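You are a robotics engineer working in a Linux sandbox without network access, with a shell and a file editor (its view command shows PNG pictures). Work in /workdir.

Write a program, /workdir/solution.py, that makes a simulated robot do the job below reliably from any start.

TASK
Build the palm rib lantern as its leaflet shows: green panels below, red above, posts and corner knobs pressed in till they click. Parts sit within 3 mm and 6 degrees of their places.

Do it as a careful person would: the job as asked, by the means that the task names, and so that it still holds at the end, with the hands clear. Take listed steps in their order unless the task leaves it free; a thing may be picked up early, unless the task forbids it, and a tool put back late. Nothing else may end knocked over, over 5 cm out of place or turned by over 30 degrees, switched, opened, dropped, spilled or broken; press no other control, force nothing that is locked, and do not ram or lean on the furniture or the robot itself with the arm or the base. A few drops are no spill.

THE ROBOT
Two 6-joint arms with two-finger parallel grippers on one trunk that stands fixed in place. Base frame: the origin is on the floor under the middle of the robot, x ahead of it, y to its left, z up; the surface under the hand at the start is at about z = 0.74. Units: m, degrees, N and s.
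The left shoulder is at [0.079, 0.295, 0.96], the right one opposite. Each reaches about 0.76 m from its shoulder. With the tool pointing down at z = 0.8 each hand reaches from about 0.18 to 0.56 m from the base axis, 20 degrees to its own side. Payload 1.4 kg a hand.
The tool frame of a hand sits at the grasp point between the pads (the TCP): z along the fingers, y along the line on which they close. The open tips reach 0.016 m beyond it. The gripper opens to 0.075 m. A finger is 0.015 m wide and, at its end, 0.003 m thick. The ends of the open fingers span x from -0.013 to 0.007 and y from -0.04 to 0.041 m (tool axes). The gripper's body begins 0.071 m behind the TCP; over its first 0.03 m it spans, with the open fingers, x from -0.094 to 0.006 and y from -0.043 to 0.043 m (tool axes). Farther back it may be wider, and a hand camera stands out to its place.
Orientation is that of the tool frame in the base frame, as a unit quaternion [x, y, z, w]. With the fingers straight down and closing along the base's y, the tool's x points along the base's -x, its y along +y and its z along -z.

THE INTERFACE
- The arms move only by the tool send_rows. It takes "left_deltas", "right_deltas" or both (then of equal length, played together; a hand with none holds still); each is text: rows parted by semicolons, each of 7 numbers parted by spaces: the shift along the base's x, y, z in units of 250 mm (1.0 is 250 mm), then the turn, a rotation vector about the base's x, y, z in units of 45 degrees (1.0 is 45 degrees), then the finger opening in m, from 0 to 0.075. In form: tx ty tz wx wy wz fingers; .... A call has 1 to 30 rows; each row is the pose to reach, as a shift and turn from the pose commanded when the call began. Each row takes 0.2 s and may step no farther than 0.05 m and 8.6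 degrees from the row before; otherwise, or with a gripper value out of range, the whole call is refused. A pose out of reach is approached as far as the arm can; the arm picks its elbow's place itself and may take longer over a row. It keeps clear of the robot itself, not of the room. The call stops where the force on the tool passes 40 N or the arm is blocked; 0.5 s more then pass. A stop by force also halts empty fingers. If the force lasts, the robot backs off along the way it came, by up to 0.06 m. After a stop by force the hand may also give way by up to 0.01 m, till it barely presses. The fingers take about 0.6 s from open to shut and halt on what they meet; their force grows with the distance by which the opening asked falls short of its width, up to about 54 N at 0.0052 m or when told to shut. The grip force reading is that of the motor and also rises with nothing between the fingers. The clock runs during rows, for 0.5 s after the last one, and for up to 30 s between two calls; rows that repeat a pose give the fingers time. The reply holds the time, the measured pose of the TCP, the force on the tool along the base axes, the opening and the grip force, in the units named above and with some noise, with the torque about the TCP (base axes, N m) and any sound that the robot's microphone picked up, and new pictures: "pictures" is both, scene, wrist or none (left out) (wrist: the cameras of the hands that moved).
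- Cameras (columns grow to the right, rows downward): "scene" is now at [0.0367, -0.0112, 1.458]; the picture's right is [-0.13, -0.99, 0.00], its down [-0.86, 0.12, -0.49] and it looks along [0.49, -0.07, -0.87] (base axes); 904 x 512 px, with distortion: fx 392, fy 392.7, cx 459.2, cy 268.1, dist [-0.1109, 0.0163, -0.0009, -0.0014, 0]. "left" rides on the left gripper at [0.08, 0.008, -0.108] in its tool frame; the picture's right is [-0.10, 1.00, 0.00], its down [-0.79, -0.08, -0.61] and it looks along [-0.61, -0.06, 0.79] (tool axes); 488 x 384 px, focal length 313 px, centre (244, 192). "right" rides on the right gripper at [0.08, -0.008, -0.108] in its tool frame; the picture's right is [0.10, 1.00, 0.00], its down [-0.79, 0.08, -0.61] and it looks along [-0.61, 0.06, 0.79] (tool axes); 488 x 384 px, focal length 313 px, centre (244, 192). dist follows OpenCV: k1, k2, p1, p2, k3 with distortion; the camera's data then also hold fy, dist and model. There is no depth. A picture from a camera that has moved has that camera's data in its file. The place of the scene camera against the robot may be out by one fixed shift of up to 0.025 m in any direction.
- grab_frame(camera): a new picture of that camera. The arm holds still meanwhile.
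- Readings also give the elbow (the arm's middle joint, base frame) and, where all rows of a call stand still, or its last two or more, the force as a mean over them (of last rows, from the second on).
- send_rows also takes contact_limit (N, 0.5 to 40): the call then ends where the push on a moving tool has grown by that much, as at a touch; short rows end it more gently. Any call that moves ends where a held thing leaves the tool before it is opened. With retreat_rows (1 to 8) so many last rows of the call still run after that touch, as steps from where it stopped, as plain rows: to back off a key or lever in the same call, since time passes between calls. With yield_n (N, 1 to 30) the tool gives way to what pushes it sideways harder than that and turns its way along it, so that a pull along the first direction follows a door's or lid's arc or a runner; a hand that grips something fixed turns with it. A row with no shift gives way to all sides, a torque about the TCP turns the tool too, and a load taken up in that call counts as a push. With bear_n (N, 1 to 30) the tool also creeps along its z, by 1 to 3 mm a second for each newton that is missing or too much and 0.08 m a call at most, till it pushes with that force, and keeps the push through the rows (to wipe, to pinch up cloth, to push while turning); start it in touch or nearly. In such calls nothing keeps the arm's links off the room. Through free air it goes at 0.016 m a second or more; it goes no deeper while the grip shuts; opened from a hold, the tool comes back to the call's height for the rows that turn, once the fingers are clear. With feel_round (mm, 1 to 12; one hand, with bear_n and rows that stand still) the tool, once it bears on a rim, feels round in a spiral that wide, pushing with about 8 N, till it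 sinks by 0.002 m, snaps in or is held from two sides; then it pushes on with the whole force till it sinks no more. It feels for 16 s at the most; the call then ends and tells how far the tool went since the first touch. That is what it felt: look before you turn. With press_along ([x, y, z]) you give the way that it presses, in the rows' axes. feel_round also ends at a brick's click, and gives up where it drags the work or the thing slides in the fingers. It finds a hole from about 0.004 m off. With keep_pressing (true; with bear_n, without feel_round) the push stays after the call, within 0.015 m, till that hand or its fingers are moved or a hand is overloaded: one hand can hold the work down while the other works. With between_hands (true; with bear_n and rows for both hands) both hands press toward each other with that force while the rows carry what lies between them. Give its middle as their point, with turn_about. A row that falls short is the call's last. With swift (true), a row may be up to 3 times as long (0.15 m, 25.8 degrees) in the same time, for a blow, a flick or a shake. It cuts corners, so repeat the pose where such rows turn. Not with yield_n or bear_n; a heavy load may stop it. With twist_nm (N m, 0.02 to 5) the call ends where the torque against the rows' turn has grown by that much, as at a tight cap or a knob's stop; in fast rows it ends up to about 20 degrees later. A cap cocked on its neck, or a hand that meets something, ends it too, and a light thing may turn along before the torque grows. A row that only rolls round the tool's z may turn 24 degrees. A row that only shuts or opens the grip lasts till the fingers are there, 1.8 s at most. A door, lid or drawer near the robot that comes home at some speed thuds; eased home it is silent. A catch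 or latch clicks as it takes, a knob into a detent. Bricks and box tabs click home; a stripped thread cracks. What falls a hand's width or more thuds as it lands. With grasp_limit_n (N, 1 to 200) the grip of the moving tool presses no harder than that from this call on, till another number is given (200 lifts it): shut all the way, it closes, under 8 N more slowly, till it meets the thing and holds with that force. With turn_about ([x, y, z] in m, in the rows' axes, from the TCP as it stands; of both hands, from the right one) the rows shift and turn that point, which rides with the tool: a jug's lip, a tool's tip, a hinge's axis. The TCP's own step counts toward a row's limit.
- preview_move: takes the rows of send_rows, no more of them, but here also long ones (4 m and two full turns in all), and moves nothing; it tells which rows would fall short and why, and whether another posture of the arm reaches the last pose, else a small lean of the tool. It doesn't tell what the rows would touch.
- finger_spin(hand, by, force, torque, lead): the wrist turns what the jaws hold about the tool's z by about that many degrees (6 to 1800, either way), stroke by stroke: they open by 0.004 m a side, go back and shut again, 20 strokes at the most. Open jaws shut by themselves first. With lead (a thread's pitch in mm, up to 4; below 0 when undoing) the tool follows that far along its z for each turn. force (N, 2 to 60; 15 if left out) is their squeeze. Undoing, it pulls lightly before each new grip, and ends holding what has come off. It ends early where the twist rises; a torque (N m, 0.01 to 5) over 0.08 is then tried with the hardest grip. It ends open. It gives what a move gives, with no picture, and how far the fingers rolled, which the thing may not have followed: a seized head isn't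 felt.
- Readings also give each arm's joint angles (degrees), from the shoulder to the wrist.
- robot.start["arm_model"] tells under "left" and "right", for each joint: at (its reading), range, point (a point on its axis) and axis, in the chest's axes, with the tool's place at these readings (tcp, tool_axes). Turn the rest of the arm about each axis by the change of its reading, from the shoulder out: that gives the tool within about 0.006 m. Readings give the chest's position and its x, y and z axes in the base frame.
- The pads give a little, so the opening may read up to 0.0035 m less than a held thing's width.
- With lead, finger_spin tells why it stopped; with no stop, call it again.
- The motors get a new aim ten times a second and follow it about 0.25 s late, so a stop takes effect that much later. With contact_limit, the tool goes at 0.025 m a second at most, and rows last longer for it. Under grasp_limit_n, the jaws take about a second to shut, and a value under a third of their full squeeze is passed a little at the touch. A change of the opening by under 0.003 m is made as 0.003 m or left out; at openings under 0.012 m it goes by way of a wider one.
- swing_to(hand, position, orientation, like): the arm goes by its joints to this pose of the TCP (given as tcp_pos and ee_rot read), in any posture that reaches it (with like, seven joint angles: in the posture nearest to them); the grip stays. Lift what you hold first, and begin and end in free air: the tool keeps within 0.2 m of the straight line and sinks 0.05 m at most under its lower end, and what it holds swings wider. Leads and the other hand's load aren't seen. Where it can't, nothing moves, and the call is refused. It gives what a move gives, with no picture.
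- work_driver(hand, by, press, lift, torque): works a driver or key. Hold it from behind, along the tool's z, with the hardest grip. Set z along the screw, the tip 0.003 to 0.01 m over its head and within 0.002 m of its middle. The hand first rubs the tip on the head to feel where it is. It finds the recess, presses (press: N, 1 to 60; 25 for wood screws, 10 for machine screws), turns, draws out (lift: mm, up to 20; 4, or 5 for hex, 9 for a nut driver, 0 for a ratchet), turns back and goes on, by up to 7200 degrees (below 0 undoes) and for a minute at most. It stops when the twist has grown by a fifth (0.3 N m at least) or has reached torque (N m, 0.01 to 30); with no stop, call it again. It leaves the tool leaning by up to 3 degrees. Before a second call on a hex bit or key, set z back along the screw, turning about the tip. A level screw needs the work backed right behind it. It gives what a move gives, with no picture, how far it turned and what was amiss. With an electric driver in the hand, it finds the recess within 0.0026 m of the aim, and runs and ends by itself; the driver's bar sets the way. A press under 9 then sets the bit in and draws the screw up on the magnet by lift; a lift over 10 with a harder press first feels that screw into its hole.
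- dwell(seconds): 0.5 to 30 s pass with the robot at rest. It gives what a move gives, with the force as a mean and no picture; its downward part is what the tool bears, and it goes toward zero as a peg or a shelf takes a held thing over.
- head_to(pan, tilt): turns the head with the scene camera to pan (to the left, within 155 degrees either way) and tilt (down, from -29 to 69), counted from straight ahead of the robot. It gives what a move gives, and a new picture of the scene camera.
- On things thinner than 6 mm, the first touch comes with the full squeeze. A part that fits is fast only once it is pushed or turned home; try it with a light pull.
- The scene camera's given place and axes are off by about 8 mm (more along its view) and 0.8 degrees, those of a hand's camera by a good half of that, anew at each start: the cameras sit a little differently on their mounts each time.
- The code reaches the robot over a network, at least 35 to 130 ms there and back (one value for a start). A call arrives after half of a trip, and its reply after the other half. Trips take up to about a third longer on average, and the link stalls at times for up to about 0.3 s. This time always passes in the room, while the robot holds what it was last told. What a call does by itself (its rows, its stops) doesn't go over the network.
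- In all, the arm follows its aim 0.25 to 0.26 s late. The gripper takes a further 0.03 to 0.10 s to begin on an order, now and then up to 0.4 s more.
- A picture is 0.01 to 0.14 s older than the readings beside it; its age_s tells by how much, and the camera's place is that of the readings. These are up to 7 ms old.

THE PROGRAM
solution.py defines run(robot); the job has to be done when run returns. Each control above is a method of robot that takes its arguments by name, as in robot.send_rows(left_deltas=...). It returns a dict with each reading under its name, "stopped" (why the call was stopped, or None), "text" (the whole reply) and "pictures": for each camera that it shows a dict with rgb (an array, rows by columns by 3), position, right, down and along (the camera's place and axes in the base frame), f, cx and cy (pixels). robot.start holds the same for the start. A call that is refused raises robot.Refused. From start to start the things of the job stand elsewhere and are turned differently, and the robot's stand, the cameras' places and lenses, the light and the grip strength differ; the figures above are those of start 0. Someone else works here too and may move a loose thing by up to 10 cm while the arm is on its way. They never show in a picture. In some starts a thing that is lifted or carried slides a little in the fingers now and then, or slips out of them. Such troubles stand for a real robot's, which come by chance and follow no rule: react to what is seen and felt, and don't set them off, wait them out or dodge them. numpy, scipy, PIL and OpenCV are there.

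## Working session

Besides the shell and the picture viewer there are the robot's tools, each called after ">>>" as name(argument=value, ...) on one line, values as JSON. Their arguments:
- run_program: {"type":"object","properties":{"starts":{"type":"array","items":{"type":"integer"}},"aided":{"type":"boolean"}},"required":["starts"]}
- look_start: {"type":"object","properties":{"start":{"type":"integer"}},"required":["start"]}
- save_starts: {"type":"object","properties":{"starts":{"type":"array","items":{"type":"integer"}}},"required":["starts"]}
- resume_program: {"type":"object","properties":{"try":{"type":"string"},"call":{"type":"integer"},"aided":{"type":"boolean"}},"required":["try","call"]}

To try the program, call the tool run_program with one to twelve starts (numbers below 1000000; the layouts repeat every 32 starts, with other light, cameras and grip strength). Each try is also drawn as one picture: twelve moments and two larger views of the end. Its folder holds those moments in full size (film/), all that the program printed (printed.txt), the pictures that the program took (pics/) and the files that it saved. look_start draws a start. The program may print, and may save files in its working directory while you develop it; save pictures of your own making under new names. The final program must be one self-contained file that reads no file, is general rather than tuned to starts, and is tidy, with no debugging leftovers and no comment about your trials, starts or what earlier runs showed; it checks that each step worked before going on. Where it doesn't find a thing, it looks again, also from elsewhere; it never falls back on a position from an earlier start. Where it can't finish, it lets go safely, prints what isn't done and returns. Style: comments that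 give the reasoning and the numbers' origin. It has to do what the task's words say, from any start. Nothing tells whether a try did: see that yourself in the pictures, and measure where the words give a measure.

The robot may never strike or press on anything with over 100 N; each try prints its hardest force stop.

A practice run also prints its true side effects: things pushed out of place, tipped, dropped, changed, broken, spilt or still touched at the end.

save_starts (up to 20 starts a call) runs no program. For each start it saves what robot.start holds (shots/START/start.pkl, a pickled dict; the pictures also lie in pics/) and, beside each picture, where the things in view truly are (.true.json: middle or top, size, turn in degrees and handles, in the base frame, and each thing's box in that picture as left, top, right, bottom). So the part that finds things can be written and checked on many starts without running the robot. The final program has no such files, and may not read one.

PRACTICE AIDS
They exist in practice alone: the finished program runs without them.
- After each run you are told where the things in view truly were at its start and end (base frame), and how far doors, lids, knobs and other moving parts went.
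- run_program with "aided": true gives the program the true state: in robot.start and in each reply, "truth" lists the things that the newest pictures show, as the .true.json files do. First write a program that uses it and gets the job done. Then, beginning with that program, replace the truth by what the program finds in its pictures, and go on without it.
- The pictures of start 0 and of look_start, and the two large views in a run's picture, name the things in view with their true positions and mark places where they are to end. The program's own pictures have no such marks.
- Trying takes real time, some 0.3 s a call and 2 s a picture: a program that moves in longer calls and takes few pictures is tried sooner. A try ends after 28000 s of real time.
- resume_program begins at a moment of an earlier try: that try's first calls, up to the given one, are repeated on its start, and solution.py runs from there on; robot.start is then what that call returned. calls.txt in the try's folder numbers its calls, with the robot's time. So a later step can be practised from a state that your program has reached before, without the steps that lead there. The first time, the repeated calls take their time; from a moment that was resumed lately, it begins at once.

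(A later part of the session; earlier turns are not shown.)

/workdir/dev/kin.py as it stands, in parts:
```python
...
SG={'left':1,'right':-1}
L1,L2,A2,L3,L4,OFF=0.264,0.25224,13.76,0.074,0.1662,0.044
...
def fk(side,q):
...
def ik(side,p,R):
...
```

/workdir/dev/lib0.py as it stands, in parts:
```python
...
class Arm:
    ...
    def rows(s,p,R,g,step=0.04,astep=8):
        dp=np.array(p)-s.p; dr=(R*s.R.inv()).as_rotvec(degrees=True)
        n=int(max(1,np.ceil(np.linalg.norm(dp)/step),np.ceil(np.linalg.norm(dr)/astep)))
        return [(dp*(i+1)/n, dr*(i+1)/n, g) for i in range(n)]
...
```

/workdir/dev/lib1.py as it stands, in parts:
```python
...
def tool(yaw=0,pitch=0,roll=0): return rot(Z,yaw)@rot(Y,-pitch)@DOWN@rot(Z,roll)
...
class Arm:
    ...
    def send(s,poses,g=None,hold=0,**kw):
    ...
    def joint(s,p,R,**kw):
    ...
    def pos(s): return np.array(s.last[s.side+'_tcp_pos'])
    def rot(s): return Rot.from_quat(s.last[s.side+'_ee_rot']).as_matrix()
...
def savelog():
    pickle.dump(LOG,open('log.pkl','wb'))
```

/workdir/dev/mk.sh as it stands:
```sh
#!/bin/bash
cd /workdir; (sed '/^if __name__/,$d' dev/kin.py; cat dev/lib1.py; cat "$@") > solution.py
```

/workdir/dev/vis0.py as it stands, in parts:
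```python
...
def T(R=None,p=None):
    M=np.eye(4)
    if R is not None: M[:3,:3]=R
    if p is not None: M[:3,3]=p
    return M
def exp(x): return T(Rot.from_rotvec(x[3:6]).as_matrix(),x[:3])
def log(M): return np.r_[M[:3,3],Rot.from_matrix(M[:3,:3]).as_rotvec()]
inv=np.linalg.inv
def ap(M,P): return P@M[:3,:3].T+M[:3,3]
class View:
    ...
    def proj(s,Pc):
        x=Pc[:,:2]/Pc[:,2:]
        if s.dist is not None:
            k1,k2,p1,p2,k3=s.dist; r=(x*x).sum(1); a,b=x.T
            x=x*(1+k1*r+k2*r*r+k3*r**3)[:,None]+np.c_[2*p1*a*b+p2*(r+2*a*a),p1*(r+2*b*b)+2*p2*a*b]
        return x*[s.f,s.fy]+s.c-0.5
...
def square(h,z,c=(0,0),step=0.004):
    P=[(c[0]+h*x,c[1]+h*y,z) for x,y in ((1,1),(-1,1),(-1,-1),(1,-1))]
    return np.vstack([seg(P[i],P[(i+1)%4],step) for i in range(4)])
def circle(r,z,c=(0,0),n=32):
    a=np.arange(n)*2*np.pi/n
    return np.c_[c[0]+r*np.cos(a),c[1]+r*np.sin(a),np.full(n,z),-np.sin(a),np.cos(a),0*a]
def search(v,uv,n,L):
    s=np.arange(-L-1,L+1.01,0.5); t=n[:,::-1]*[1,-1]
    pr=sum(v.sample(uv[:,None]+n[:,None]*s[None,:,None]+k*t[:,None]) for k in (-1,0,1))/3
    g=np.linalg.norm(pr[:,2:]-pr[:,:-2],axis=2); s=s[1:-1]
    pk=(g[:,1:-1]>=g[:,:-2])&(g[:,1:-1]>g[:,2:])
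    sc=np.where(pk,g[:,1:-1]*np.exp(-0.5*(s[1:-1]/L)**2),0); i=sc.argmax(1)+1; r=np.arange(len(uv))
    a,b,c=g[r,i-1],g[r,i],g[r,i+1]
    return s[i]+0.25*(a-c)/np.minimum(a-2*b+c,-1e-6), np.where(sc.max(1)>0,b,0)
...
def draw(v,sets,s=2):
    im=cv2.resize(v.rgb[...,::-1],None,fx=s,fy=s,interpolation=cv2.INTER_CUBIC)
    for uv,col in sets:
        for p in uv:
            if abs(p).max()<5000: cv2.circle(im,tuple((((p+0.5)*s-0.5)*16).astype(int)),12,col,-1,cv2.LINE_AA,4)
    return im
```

View /tmp/a.png

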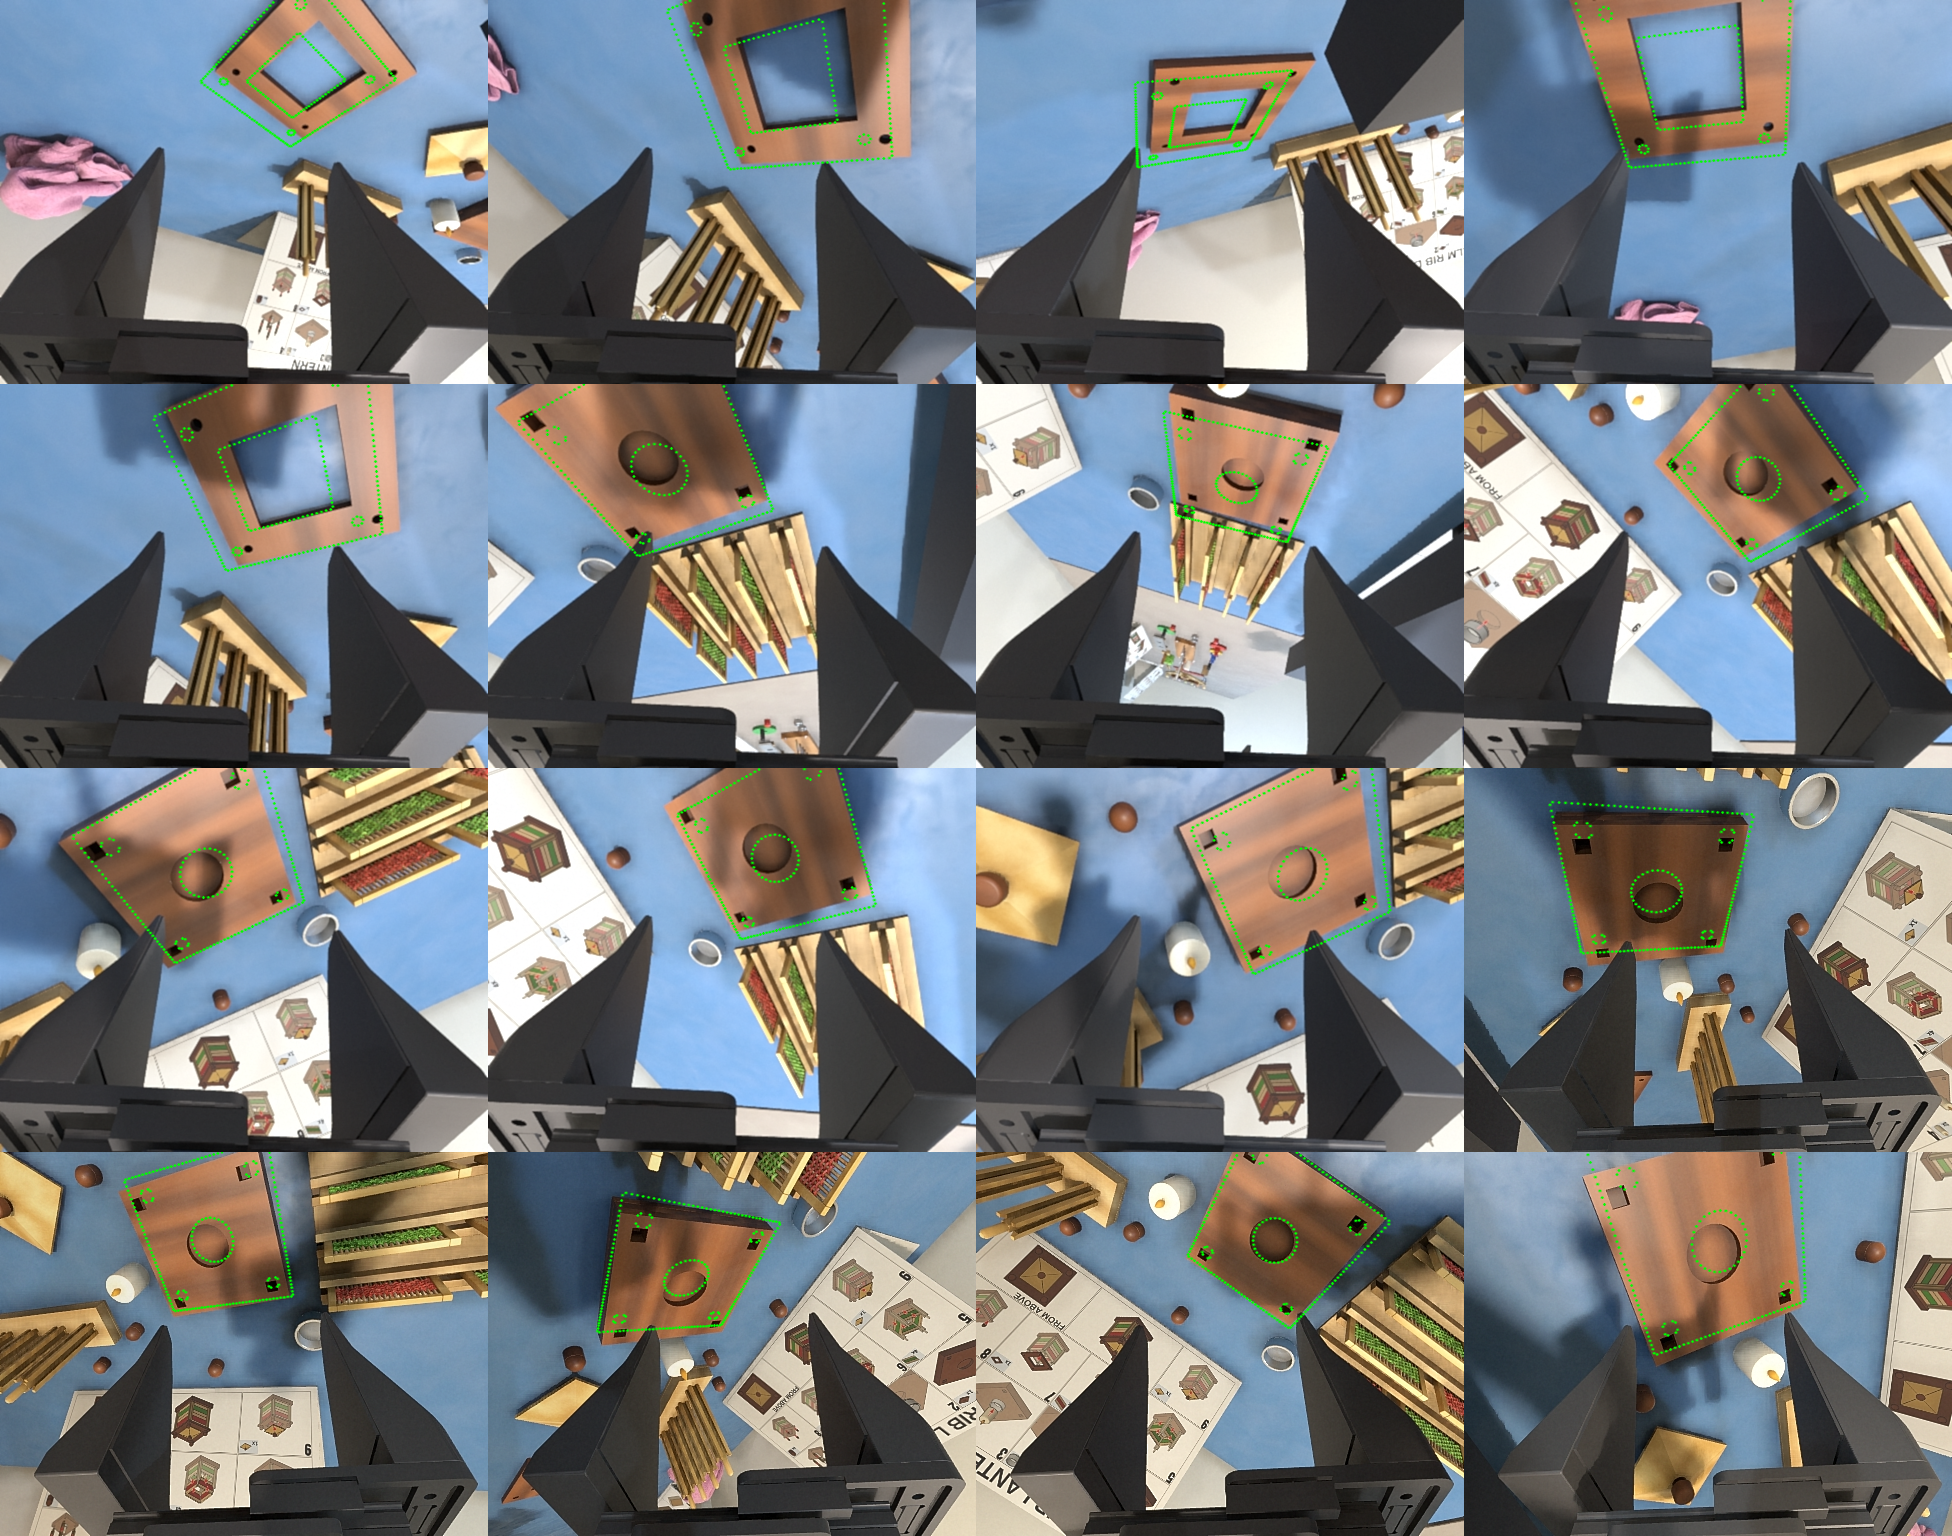

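```bash
cd /workdir; cat >> dev/vis0.py <<'E'
def normals(v,M,E):
    P=ap(M,E[:,:3]); uv=v.proj(P); d=v.proj(P+1e-4*E[:,3:6]@M[:3,:3].T)-uv; d/=np.linalg.norm(d,axis=1)[:,None]
    return uv,d[:,::-1]*[1,-1]
def inside(v,uv,m=3): return (uv[:,0]>m)&(uv[:,1]>m)&(uv[:,0]<v.rgb.shape[1]-1-m)&(uv[:,1]<v.rgb.shape[0]-1-m)
def coarse(v,M,E,rad=30,angs=(-6,-4,-2,0,2,4,6)):
    g=cv2.GaussianBlur(np.log(v.img+10),(0,0),1.5)
    gx=cv2.Sobel(g,cv2.CV_32F,1,0); gy=cv2.Sobel(g,cv2.CV_32F,0,1)
    best=(-1,)
    sh=np.mgrid[-rad:rad+1:2,-rad:rad+1:2].reshape(2,-1).T
    c=ap(M,E[:,:3]).mean(0)
    for a in angs:
      for sc in (0.97,1,1.03):
        M2=T(p=c*sc)@T(rot(c,a))@T(p=-c)@M
        uv,n=normals(v,M2,E); q=np.round(uv[None]+sh[:,None]).astype(int)
        ok=(q[...,0]>=0)&(q[...,0]<v.rgb.shape[1])&(q[...,1]>=0)&(q[...,1]<v.rgb.shape[0]); q*=ok[...,None]
        r=np.linalg.norm(gx[q[...,1],q[...,0]]*n[None,:,0,None]+gy[q[...,1],q[...,0]]*n[None,:,1,None],axis=2)
        s=(np.minimum(r,0.8)*ok).sum(1); i=s.argmax()
        if s[i]>best[0]: best=(s[i],M2,sh[i])
    _,M2,d=best; u=v.proj(c[None])[0]+d; a=c/np.linalg.norm(c); b=np.r_[(u+0.5-v.c)/v.f,1]; b/=np.linalg.norm(b)
    return T(Rot.from_rotvec(np.cross(a,b)).as_matrix())@M2
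def fit(v,M,E,Ls=(6,4,3,2,2),pri=(0.01,0.05)):
    M0=M.copy()
    for L in Ls:
        uv,n=normals(v,M,E); ok=inside(v,uv); e=E[ok]; uv=uv[ok]; n=n[ok]
        s,g=search(v,uv,n,L); k=g>8; e,uv,n,s,g=e[k],uv[k],n[k],s[k],g[k]; tg=uv+n*s[:,None]
        f=lambda x: np.r_[((v.proj(ap(M@exp(x),e[:,:3]))-tg)*n).sum(1), 0.3*log(inv(M0)@M@exp(x))/np.repeat(pri,3)]
        r=least_squares(f,np.zeros(6),loss='cauchy',f_scale=max(0.4,L/5),x_scale=[1e-3]*3+[1e-2]*3)
        M=M@exp(r.x)
    res=r.fun[:-6]
    return M,e,tg,n,res
E
cat > /tmp/c2.py <<'E'
import sys; sys.path.insert(0,'/workdir/dev')
from vis0 import *
LOG=pickle.load(open('/workdir/runs/006_start18/log.pkl','rb'))
pics=[(s,o) for s,p,R,g,o in LOG if s!='head' and o.get('pictures') and s in o['pictures']][:50]
base=T(rot(Z,-87),[0.366,-0.033,0.764]); frame=T(rot(Z,75),[0.286,-0.494,0.75])
C=[(x*0.058,y*0.058) for x in (1,-1) for y in (1,-1)]
def tag(E,k): return np.c_[E,np.full(len(E),k)]
Eb=np.vstack([tag(square(0.075,0),0),tag(circle(0.023,0),1)]+[tag(square(0.0055,0,c,0.003),2) for c in C])
Ef=np.vstack([tag(square(0.075,0),0),tag(square(0.038,0),1)]+[tag(circle(0.0045,0,c,12),2) for c in C])
ims=[];out=[]
for k in range(50):
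    s,o=pics[k]; v=View(o['pictures'][s]); W,E=(frame,Ef) if k<14 else (base,Eb)
    M=coarse(v,inv(v.T)@W,E); M,e,tg,n,res=fit(v,M,E)
    out.append((s,o,v,W,M,e,tg,n,res))
    Rt=Rot.from_quat(o[s+'_ee_rot']).as_matrix(); Tt=T(Rt,o[s+'_tcp_pos']); D=(W@inv(M))@inv(v.T)@Tt
    print(k,s,len(res),np.median(abs(res)).round(2),(D[:3,3]-Tt[:3,3])*1e3,np.degrees(log(D@inv(Tt))[3:]),o[s+'_joint angles'])
    if k%3==0: ims.append(draw(v,[(v.proj(ap(M,E[:,:3])),(0,255,0)),(tg[abs(res)>0.7],(0,0,255))],1))
cv2.imwrite('/tmp/a.png',np.vstack([np.hstack(ims[i:i+4]) for i in range(0,16,4)]))
pickle.dump(out,open('/tmp/c2.pkl','wb'))
E
python3 /tmp/c2.py
```

```text
0 right 235 0.15 [ 5.942 -7.337 -1.854] [-0.732 -2.956  0.056] [-63.5, 5.8, 0.0, 99.7, 69.9, 71.8, -83.8]
1 right 192 0.18 [ 3.511 -1.257 -7.619] [ 1.828 -2.265 -0.215] [-11.2, 3.2, 0.0, 130.2, 37.8, 113.7, -86.6]
2 right 258 0.16 [ 5.562 -3.485 -8.369] [ 0.435 -3.724 -0.32 ] [-38.3, 7.1, 0.0, 98.9, 80.8, 91.3, -57.3]
3 right 198 0.33 [ 4.293  1.947 -1.75 ] [-0.874 -3.74  -0.255] [-37.5, -11.9, 0.0, 138.6, 32.0, 85.2, -86.8]
4 right 213 0.29 [  2.434  -1.812 -11.106] [ 1.636 -3.028 -1.156] [-22.4, 33.3, 0.0, 85.7, 77.5, 103.5, -95.6]
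5 right 267 0.18 [ 5.962 -2.989 -6.263] [ 0.006 -3.297 -0.545] [-42.3, 37.8, 0.0, 72.3, 81.8, 84.9, -105.5]
6 right 272 0.19 [  3.963 -13.471  -4.692] [-2.181 -2.59  -0.466] [-90.8, 8.5, 0.0, 120.8, 67.4, 57.0, -83.6]
7 right 256 0.21 [ 4.738 -3.268 -6.495] [ 1.127 -3.237 -0.154] [-31.2, -4.2, 0.0, 123.3, 53.8, 99.4, -67.1]
8 right 226 0.12 [ 6.403 -5.443  1.105] [-0.831 -2.892  0.215] [-61.8, -3.2, 0.0, 126.0, 46.3, 65.7, -98.1]
9 right 171 0.3 [-7.021 -9.612 -7.495] [ 1.724 -7.094  0.483] [-35.4, 15.3, 0.0, 106.5, 57.7, 91.9, -7.9]
10 right 205 0.16 [  4.156  -7.021 -11.993] [ 2.351 -3.387 -1.149] [-28.2, 38.2, 0.0, 81.8, 77.8, 98.5, -39.6]
11 right 272 0.17 [  4.446 -11.679  -7.321] [-1.188 -3.222 -0.395] [-73.9, 20.2, 0.0, 93.0, 78.2, 72.1, -62.2]
12 right 205 0.25 [ 6.078 -3.593 -4.544] [ 1.042 -2.91  -0.206] [-35.9, 9.6, 0.0, 114.2, 52.0, 88.9, -85.9]
13 right 252 0.16 [ 7.144 -3.25  -6.761] [-0.526 -3.116 -0.571] [-50.8, 17.0, 0.0, 98.1, 80.0, 86.8, -110.1]
14 right 195 0.12 [ 1.344  4.952 -3.802] [ 2.43   0.617 -0.114] [50.2, 18.1, 0.0, 106.8, 42.1, 96.9, 7.2]
15 right 171 0.18 [-0.471  8.35  -4.841] [ 2.197  0.256 -0.014] [46.9, 18.5, 0.0, 97.8, 54.4, 86.0, -17.0]
16 right 205 0.11 [ 0.034  8.328 -0.813] [ 2.061 -0.698  0.443] [30.8, -1.9, 0.0, 109.5, 50.6, 86.0, -34.0]
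17 right 206 0.16 [-4.73   0.841 -0.905] [ 2.581 -1.805  0.1  ] [24.0, 8.1, 0.0, 100.2, 55.8, 69.1, 109.4]
18 right 226 0.13 [0.033 9.034 2.169] [ 1.633 -1.266  0.42 ] [19.3, -4.4, 0.0, 118.7, 45.7, 69.5, -70.4]
19 right 220 0.09 [ 2.529  5.112 -0.402] [ 2.159 -1.297  0.169] [21.0, 0.7, 0.0, 120.8, 42.7, 66.6, -13.8]
20 right 197 0.1 [ 0.471  5.12  -5.399] [ 2.566  0.914 -0.342] [52.9, 19.9, 0.0, 91.6, 61.4, 103.3, 14.4]
21 right 193 0.13 [ 0.331  4.374 -8.531] [ 2.641  1.003 -0.838] [56.3, 29.4, 0.0, 71.8, 80.4, 115.0, 14.4]
22 right 188 0.12 [ 0.574 -0.038 -5.932] [ 3.41  -1.239 -0.812] [28.5, 39.2, 0.0, 68.9, 83.0, 83.2, 65.5]
23 right 167 0.1 [-3.979 -0.644 -2.45 ] [ 3.04  -2.22  -0.467] [19.5, 18.4, 0.0, 108.7, 53.5, 69.5, 94.1]
24 right 201 0.15 [ 0.295  0.645 -2.971] [ 2.808 -0.592 -0.045] [38.5, 17.5, 0.0, 98.7, 50.4, 86.3, 63.9]
25 right 183 0.14 [ 1.635  3.747 -6.567] [ 2.853  0.264 -0.388] [41.8, 29.9, 0.0, 78.9, 65.1, 99.6, -8.9]
26 right 214 0.14 [ 0.755  3.451 -3.85 ] [ 2.91  -0.312  0.153] [39.0, 19.8, 0.0, 84.2, 65.9, 80.4, 34.0]
27 right 185 0.15 [ 0.953  5.113 -7.367] [ 2.514  0.903 -0.552] [51.3, 25.7, 0.0, 79.5, 69.3, 108.1, -10.0]
28 right 194 0.1 [-0.584  0.265 -4.561] [ 3.242 -0.74  -0.37 ] [33.3, 21.8, 0.0, 88.7, 70.3, 87.9, 69.7]
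29 right 167 0.17 [ -2.554   5.929 -13.846] [ 2.439  1.065 -1.451] [66.9, 37.2, 0.0, 76.4, 78.1, 111.5, -26.9]
30 right 201 0.13 [ 0.696  0.879 -3.942] [ 2.923 -1.458 -0.332] [19.8, 19.0, 0.0, 101.7, 60.2, 75.7, 44.1]
31 right 222 0.13 [-3.297  0.178 -3.322] [ 2.837 -1.579 -0.588] [30.6, 13.9, 0.0, 91.5, 70.5, 78.9, 100.7]
32 left 188 0.13 [-8.429 -3.74  -1.395] [ 1.73  -1.667 -1.786] [46.9, 12.3, 0.0, 105.0, 38.7, 94.2, 97.1]
33 left 222 0.12 [-1.852  8.541  1.501] [ 1.577 -1.069 -2.247] [44.7, 22.0, 0.0, 93.4, 48.3, 93.8, -29.8]
34 left 204 0.09 [-9.309 -2.36  -2.619] [ 1.645 -1.601 -1.942] [54.7, 20.3, 0.0, 95.8, 41.9, 102.1, 96.2]
35 left 226 0.1 [-3.619  8.301 -1.709] [ 1.309 -1.155 -2.211] [20.8, 16.7, 0.0, 101.7, 49.2, 68.6, -29.4]
36 left 219 0.12 [-7.103  4.148  0.724] [ 0.81  -1.272 -2.169] [31.5, 35.4, 0.0, 60.9, 83.0, 77.0, 26.1]
37 left 175 0.19 [-6.978 -0.076  1.066] [ 0.34  -1.132 -2.68 ] [30.5, 43.4, 0.0, 70.5, 70.2, 77.0, 48.8]
38 left 223 0.12 [-2.91   9.951 -1.903] [ 1.595 -1.227 -1.802] [32.4, 19.9, 0.0, 104.2, 34.9, 76.3, -15.5]
39 left 223 0.17 [-2.865  9.74   0.193] [ 2.014 -1.191 -1.728] [57.2, 3.6, 0.0, 119.9, 32.4, 111.2, -6.8]
40 left 210 0.1 [-5.379  8.305 -1.527] [ 1.471 -1.479 -2.255] [49.3, 17.1, 0.0, 96.4, 48.9, 89.4, 4.2]
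41 left 228 0.13 [-1.209  9.23  -2.296] [ 1.323 -1.43  -2.158] [30.0, 6.5, 0.0, 104.9, 53.7, 68.9, -34.6]
42 left 202 0.09 [-9.241 -1.299 -1.033] [ 1.42  -1.863 -1.778] [42.3, 16.4, 0.0, 88.5, 55.2, 83.3, 80.9]
43 left 218 0.13 [-8.105 -0.787  0.644] [ 0.977 -1.374 -2.18 ] [42.9, 41.5, 0.0, 70.6, 66.1, 84.7, 71.7]
44 left 228 0.18 [-9.985  0.955  0.128] [ 1.252 -1.395 -2.407] [40.5, 26.8, 0.0, 72.7, 76.5, 86.6, 39.8]
45 left 193 0.15 [1.981 7.788 3.665] [ 1.74  -0.922 -1.974] [65.5, 43.8, 0.0, 70.6, 64.2, 113.2, -26.0]
46 left 228 0.13 [-1.65   7.595  1.452] [ 1.39  -0.922 -2.459] [50.6, 27.0, 0.0, 73.0, 73.3, 95.9, -15.5]
47 left 222 0.25 [-8.993  0.87   1.429] [ 1.084 -1.196 -2.511] [37.4, 35.4, 0.0, 80.9, 61.7, 84.5, 46.3]
48 left 187 0.1 [-6.594 -4.354  0.094] [ 1.487 -1.854 -1.857] [39.8, 11.2, 0.0, 116.6, 32.4, 84.6, 105.7]
49 left 221 0.1 [-3.559  7.275  0.767] [ 0.828 -1.345 -2.348] [40.1, 48.0, 0.0, 52.1, 82.0, 80.4, 2.2]
```

View /tmp/a.png

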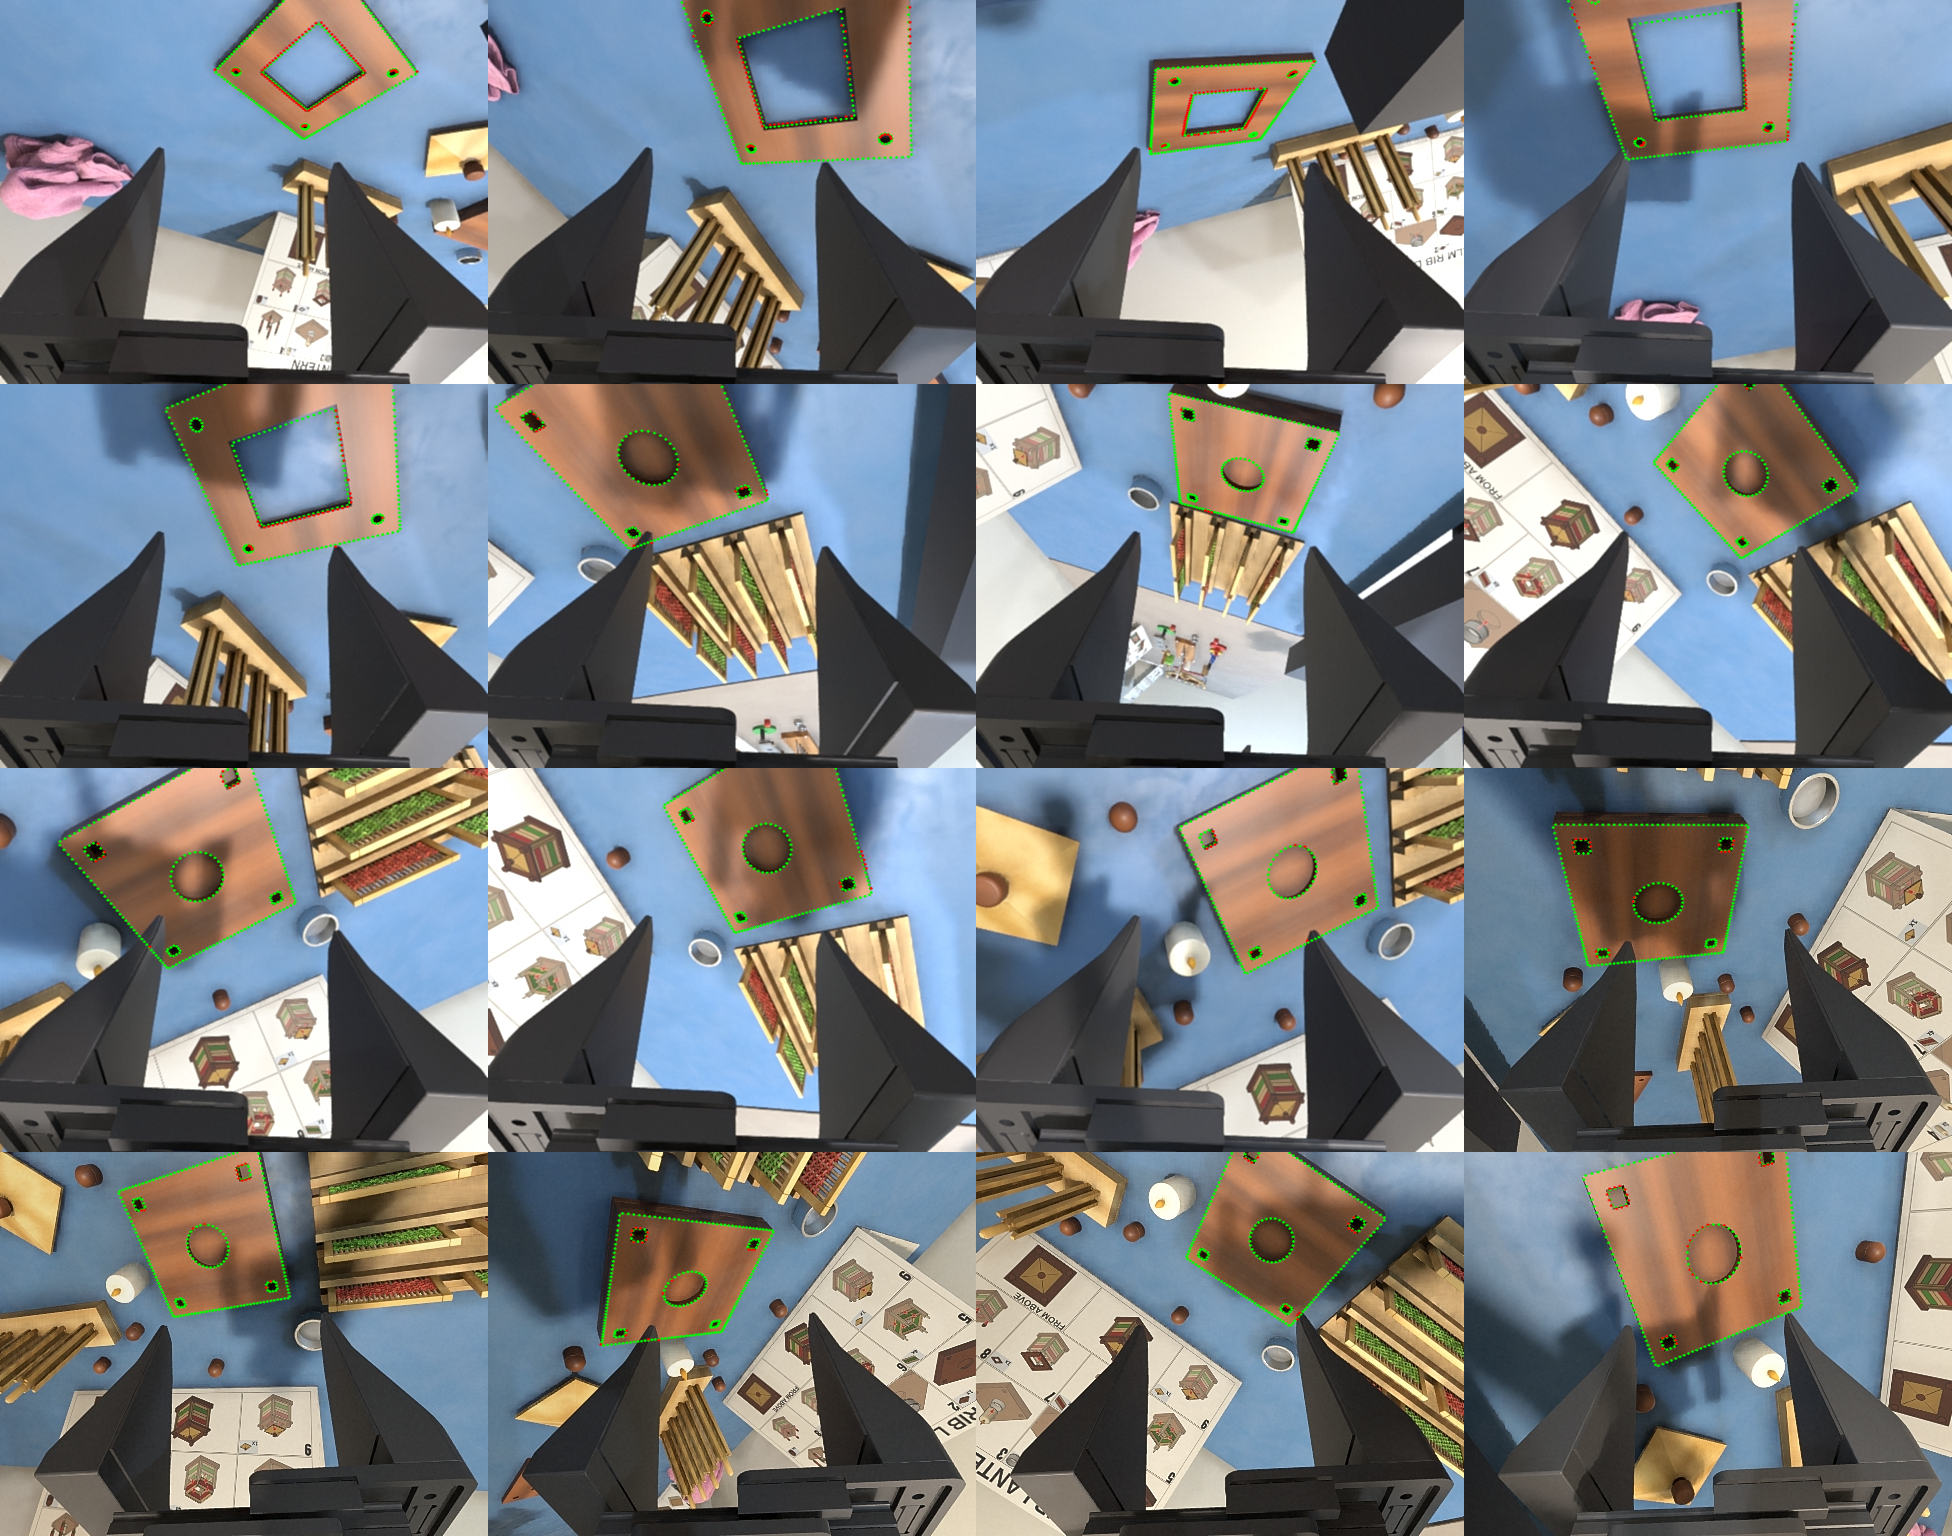

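```bash
cd /workdir; cat > /tmp/c3.py <<'E'
import sys; sys.path.insert(0,'/workdir/dev')
from vis0 import *
out=pickle.load(open('/tmp/c2.pkl','rb'))
def tag(E,k): return np.c_[E,np.full(len(E),k)]
def mk(kind,g):
    C=[(x*g[0],y*g[0]) for x in (1,-1) for y in (1,-1)]
    if kind=='b': return np.vstack([tag(square(0.075,0),0),tag(circle(g[1],0),1)]+[tag(square(g[2],0,c,0.003),2) for c in C])
    return np.vstack([tag(square(0.075,0),0),tag(square(g[1],0),1)]+[tag(circle(g[2],0,c,12),2) for c in C])
G={'b':np.array([0.058,0.023,0.006]),'f':np.array([0.058,0.039,0.0045])}
Ms=[o[4] for o in out]
for it in range(4):
  for kind,idx in (('f',range(14)),('b',range(14,50))):
    E=mk(kind,G[kind]); rows=[]
    for k in idx:
        v=out[k][2]; M,e,tg,n,res=fit(v,Ms[k],E,Ls=(5,3,2) if k==9 else (2,2),pri=(0.05,0.2)); Ms[k]=M
        # back-project onto plane
        d=np.c_[(tg+0.5-v.c)/v.f,np.ones(len(tg))]; Mi=inv(M); o=Mi[:3,3]; d=d@Mi[:3,:3].T; P=o+d*(-o[2]/d[:,2])[:,None]
        N=np.c_[e[:,4],-e[:,3]]; off=((P[:,:2]-e[:,:2])*N).sum(1)
        rows.append(np.c_[e[:,6],off,(np.sign(e[:,:2])*N).sum(1)])
    r=np.vstack(rows); h=r[r[:,0]==2]
    x=least_squares(lambda x:(h[:,1]-x[0]*h[:,2]-x[1])*1e3,[0,0],loss='cauchy',f_scale=0.2,x_scale=1e-3).x
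    G[kind]+= [x[0],np.median(r[r[:,0]==1,1]),x[1]]; print(kind,G[kind]*1e3)
pickle.dump([(o[0],o[1],o[2].T,o[3],M) for o,M in zip(out,Ms)],open('/tmp/c3.pkl','wb'))
E
python3 /tmp/c3.py; cat > /tmp/c4.py <<'E'
import sys; sys.path.insert(0,'/workdir/dev')
from vis0 import *
D=pickle.load(open('/tmp/c3.pkl','rb'))
LOG=pickle.load(open('/workdir/runs/006_start18/log.pkl','rb'))
def chain(side,q):
    s=SG[side]; out=[]
    R=np.eye(3); p=np.array([0.06,0.3*s,0.96]); out.append((p,-s*Z))
    R=rot(Z,-s*q[0]); p=p+R@[0.02,0,0]; out.append((p,R@Y))
    R=R@rot(Y,q[1]); p=p+R@[0,0,L1]; out.append((p,R@Y))
    R=R@rot(Y,q[2]); p=p+R@[-0.06,0,0.245]; out.append((p,R@Y))
    R=R@rot(Y,q[3]); p=p+R@[0,0,L3]; out.append((p,-s*R@X))
    R=R@rot(X,-s*(q[4]-90)); out.append((p,-s*R@Z))
    R=R@rot(Z,-s*q[5])
    return out,p+R@[OFF,0,L4],R
def grav(side,q):
    J,p,R=chain(side,q)
    m=[(1,1.2,(J[1][0]+J[2][0])/2),(2,1.0,(J[2][0]+J[3][0])/2),(3,0.45,(J[3][0]+J[4][0])/2),(4,0.4,J[4][0]),(5,0.7,p+R@[-0.04,0,-0.09])]
    return np.array([sum(np.dot(np.cross(c-J[i][0],[0,0,-9.81*w]),J[i][1]) for k,w,c in m if k>=i) for i in range(6)])
for side in ('right','left'):
    S=[d for i,d in enumerate(D) if d[0]==side and i!=9]
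    dat=[]
    for s,o,Tc,W,M in S:
        Tt=T(Rot.from_quat(o[s+'_ee_rot']).as_matrix(),o[s+'_tcp_pos']); q=ik(s,Tt[:3,3],Tt[:3,:3])
        i=[k for k,l in enumerate(LOG) if l[4]['t']==o['t']][0]; qp=np.delete(LOG[i-1][4][s+'_joint angles'],2)
        dat.append((q,inv(Tt)@Tc,W,M,grav(s,q),np.sign(q-qp),Tc))
    def res(x,use):
        r=[]
        for q,C,W,M,g,sg,Tc in dat:
            dq=x[:6]+use[0]*x[18:24]*g+use[1]*x[24:30]*sg+use[2]*x[30:36]*np.tanh(g/0.1)+use[3]*x[36:42]*np.radians(q-[0,20,100,50,90,0])
            p,R=fk(side,q+dq); k=12 if W[2,3]>0.76 else 15
            Wt=T(p=[x[k]*1e-3,x[k+1]*1e-3,0])@W@T(rot(Z,x[k+2]))
            Tp=T(R,p)@C@exp(np.r_[x[6:9]*1e-3,np.radians(x[9:12])])
            e=log(inv(Wt)@Tp@M); r.append(np.r_[e[:3]*1e3,np.degrees(e[3:])*2])
        return np.array(r)
    pr=np.r_[[3]*6,[4]*3,[.5]*3,[.3]*6,[1]*24]
    for use in ((0,0,0,0),(1,0,0,0),(1,1,0,0),(1,0,1,0),(1,0,0,1),(1,1,1,1)):
        r=least_squares(lambda x:np.r_[res(x,use).ravel(),0.3*x/pr],np.zeros(42),loss='soft_l1',f_scale=0.5)
        e=res(r.x,use); print(side,use,'rms',np.sqrt((e**2).mean(0))/[1,1,1,2,2,2]); print(r.x.reshape(7,6))
E
python3 /tmp/c4.py
```

```text
f [57.884 39.669  4.119]
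b [57.941 23.393  6.039]
f [57.915 39.701  4.134]
b [57.941 23.394  6.041]
f [57.925 39.712  4.136]
b [57.941 23.395  6.041]
f [57.928 39.715  4.136]
b [57.941 23.395  6.041]
right (0, 0, 0, 0) rms [0.714 0.689 0.728 0.358 0.338 0.219]
[[-1.219 -0.131  1.09  -2.837 -2.381 -0.886]
 [-1.65   0.969  2.464 -0.03   0.004  0.2  ]
 [ 7.251 -0.131  0.048  0.728  1.079 -0.223]
 [ 0.     0.     0.     0.     0.     0.   ]
 [ 0.     0.     0.     0.     0.     0.   ]
 [ 0.     0.     0.     0.     0.     0.   ]
 [ 0.     0.     0.     0.     0.     0.   ]]
right (1, 0, 0, 0) rms [0.534 0.484 0.441 0.267 0.341 0.201]
[[-1.021 -1.505  1.113 -2.551 -2.279 -0.879]
 [-2.125 -0.409  4.147 -0.043  0.103  0.28 ]
 [ 5.407 -0.25   0.214  0.954  1.616 -0.032]
 [-0.     0.114  0.018  0.716  0.473  0.624]
 [ 0.     0.     0.     0.     0.     0.   ]
 [ 0.     0.     0.     0.     0.     0.   ]
 [ 0.     0.     0.     0.     0.     0.   ]]
right (1, 1, 0, 0) rms [0.391 0.369 0.416 0.265 0.347 0.102]
[[-1.11  -1.279  0.628 -2.545 -2.293 -0.821]
 [-1.958 -0.168  4.078 -0.018  0.083  0.282]
 [ 6.42  -0.164  0.072  1.217  0.93  -0.209]
 [ 0.     0.106  0.077  0.578  0.567  0.427]
 [-0.107 -0.023  0.005 -0.009 -0.016 -0.059]
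 [ 0.     0.     0.     0.     0.     0.   ]
 [ 0.     0.     0.     0.     0.     0.   ]]
right (1, 0, 1, 0) rms [0.523 0.468 0.429 0.263 0.343 0.163]
[[-1.042 -1.256  0.875 -2.504 -2.275 -0.904]
 [-2.129 -0.448  4.286 -0.043  0.101  0.281]
 [ 5.77  -0.252  0.201  1.036  1.462 -0.02 ]
 [ 0.     0.105  0.027  0.448  0.487  0.12 ]
 [-0.     0.     0.    -0.    -0.    -0.   ]
 [ 0.    -0.136  0.096  0.093 -0.008  1.714]
 [ 0.     0.     0.     0.     0.     0.   ]]
right (1, 0, 0, 1) rms [0.545 0.448 0.411 0.227 0.329 0.2  ]
[[-1.055 -3.151  2.189 -2.483 -2.268 -0.943]
 [-2.129 -0.606  4.432 -0.025  0.117  0.268]
 [ 5.983 -0.247  0.3    1.257  1.266 -0.133]
 [ 0.     0.334 -0.231  0.955  1.682  0.505]
 [-0.     0.     0.    -0.     0.     0.   ]
 [-0.    -0.     0.     0.     0.     0.   ]
 [-0.01  -1.769 -0.048  0.032  0.617 -0.112]]
right (1, 1, 1, 1) rms [0.337 0.28  0.419 0.24  0.339 0.109]
[[-1.134 -2.463  1.747 -2.665 -2.275 -0.802]
 [-2.132 -0.202  3.966  0.006  0.111  0.279]
 [ 5.829 -0.019  0.182  0.451  0.549 -0.433]
 [ 0.     0.282 -0.162  0.613  0.857  0.091]
 [-0.128 -0.014  0.003 -0.019 -0.015 -0.019]
 [-0.    -0.248  0.184  0.099  0.205  1.083]
 [ 0.184 -1.327  0.022  0.25   0.758 -0.073]]
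left (0, 0, 0, 0) rms [0.783 0.963 0.501 0.223 0.205 0.159]
[[ 0.324  0.06   0.51  -0.371  1.237 -2.322]
 [-0.733 -4.595 -8.338 -0.205 -0.103 -0.002]
 [-0.46   0.677 -0.191  0.     0.     0.   ]
 [ 0.     0.     0.     0.     0.     0.   ]
 [ 0.     0.     0.     0.     0.     0.   ]
 [ 0.     0.     0.     0.     0.     0.   ]
 [ 0.     0.     0.     0.     0.     0.   ]]
left (1, 0, 0, 0) rms [0.788 0.831 0.524 0.166 0.188 0.158]
[[ 0.393 -0.053 -1.188 -0.173  1.326 -2.358]
 [-0.549 -5.246 -7.454 -0.163 -0.148 -0.037]
 [-0.158  0.232 -0.282 -0.    -0.     0.   ]
 [ 0.     0.018  0.257  0.296 -0.03  -0.083]
 [ 0.     0.     0.     0.     0.     0.   ]
 [ 0.     0.     0.     0.     0.     0.   ]
 [ 0.     0.     0.     0.     0.     0.   ]]
left (1, 1, 0, 0) rms [0.487 0.386 0.534 0.191 0.19  0.103]
[[ 0.446  0.03  -1.457 -0.273  1.334 -2.163]
 [-0.242 -5.02  -8.273 -0.156 -0.114 -0.037]
 [-0.148  0.192 -0.132  0.    -0.    -0.   ]
 [ 0.     0.025  0.305  0.245 -0.018 -0.017]
 [-0.138 -0.057 -0.031 -0.009 -0.028 -0.05 ]
 [ 0.     0.     0.     0.     0.     0.   ]
 [ 0.     0.     0.     0.     0.     0.   ]]
left (1, 0, 1, 0) rms [0.711 0.575 0.586 0.169 0.17  0.15 ]
[[ 0.38  -0.05  -1.024 -0.222  1.268 -2.415]
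 [-0.405 -5.168 -7.495 -0.118 -0.136 -0.003]
 [-0.176  0.266 -0.348 -0.     0.    -0.   ]
 [ 0.     0.016  0.252  0.105 -3.831 -0.009]
 [-0.    -0.    -0.     0.    -0.     0.   ]
 [-0.    -0.006 -0.112  0.096  0.645 -0.088]
 [ 0.     0.     0.     0.     0.     0.   ]]
left (1, 0, 0, 1) rms [0.693 0.843 0.496 0.191 0.193 0.155]
[[ 0.606  0.584 -1.707 -0.148  1.295 -2.324]
 [-0.57  -4.964 -8.003 -0.176 -0.128 -0.027]
 [-0.067  0.116 -0.234  0.    -0.    -0.   ]
 [-0.    -0.044  0.341  0.084  0.415 -0.108]
 [ 0.    -0.    -0.     0.     0.    -0.   ]
 [-0.     0.    -0.     0.     0.     0.   ]
 [-0.301  0.257 -0.153 -0.241  0.086  0.024]]
left (1, 1, 1, 1) rms [0.226 0.237 0.583 0.169 0.134 0.103]
[[ 0.583  0.821 -2.45  -0.197  1.345 -2.179]
 [-0.155 -4.997 -8.247 -0.122 -0.119 -0.05 ]
 [-0.033  0.069 -0.177 -0.    -0.    -0.   ]
 [ 0.    -0.08   0.529 -0.413 -0.956 -0.014]
 [-0.121 -0.076 -0.085 -0.099 -0.045 -0.054]
 [-0.     0.09  -0.247  0.255  0.389 -0.149]
 [-0.141  0.841  0.122  0.114  0.623 -0.02 ]]
```

```bash
cd /workdir; cat > dev/e4.py <<'E'
def run(robot):
    L=Arm(robot,'left'); R=Arm(robot,'right')
    parkL=fk('left',[-60,-10,100,80,90,0])
    L.joint(*parkL)
    A=R
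    def qm(): return ik(A.side,A.pos(),A.rot())
    def rep(tag): print(tag,'t',A.last['t'],'dq',(qm()-q0).round(2),'e',(ik(A.side,A.p,A.R)-qm()).round(2),'mm',((A.pos()-p0)*1e3).round(1),A.last[A.side+'_wrist_force'])
    A.joint([0.36,-0.08,0.95],tool(20,10)); q0=ik(A.side,A.p,A.R); p0=A.p.copy(); rep('arrive')
    for k in range(3):
        A.last=robot.dwell(seconds=1); rep('dwell')
    for d in (0.2,0.4,0.6,0.8,1.0,1.2,1.4,1.2,1.0,0.8,0.6,0.4,0.2,0,-0.2,-0.4):
        A.send([fk(A.side,q0+d*np.array([1,1,-1,1,1,1]))]); rep('step %.1f'%d)
    A.last=robot.dwell(seconds=2); rep('dwell')
    for d in (3,0,3,0):
        A.send([fk(A.side,q0+d*np.array([1,1,-1,1,1,1]))]); rep('big %.1f'%d)
        A.last=robot.dwell(seconds=1); rep('dwell')
    # dither
    rng=np.random.default_rng(1)
    for k in range(6):
        A.send([fk(A.side,q0+rng.uniform(-2,2,6))])
        A.send([fk(A.side,q0+a) for a in (1,-1,0.8,-0.7,0.6,-0.5,0.4,-0.3,0.2,0)]); rep('dither')
    # plain integration
    for k in range(4):
        A.send([fk(A.side,q0+rng.uniform(-2,2,6))]); c=q0.copy()
        for i in range(7):
            A.send([fk(A.side,c)]); rep('int%d'%i); c=c+(q0-qm())
    o=robot.preview_move(right_deltas='0 0 0.1 0 0 0 0.075'); print(o)
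    o=robot.preview_move(right_deltas='0 0 0.1 0 0 0 0.075; 2 0 0 0 0 0 0.075'); print(o)
    savelog()
E
dev/mk.sh dev/e4.py
```

```text
(no output)
```

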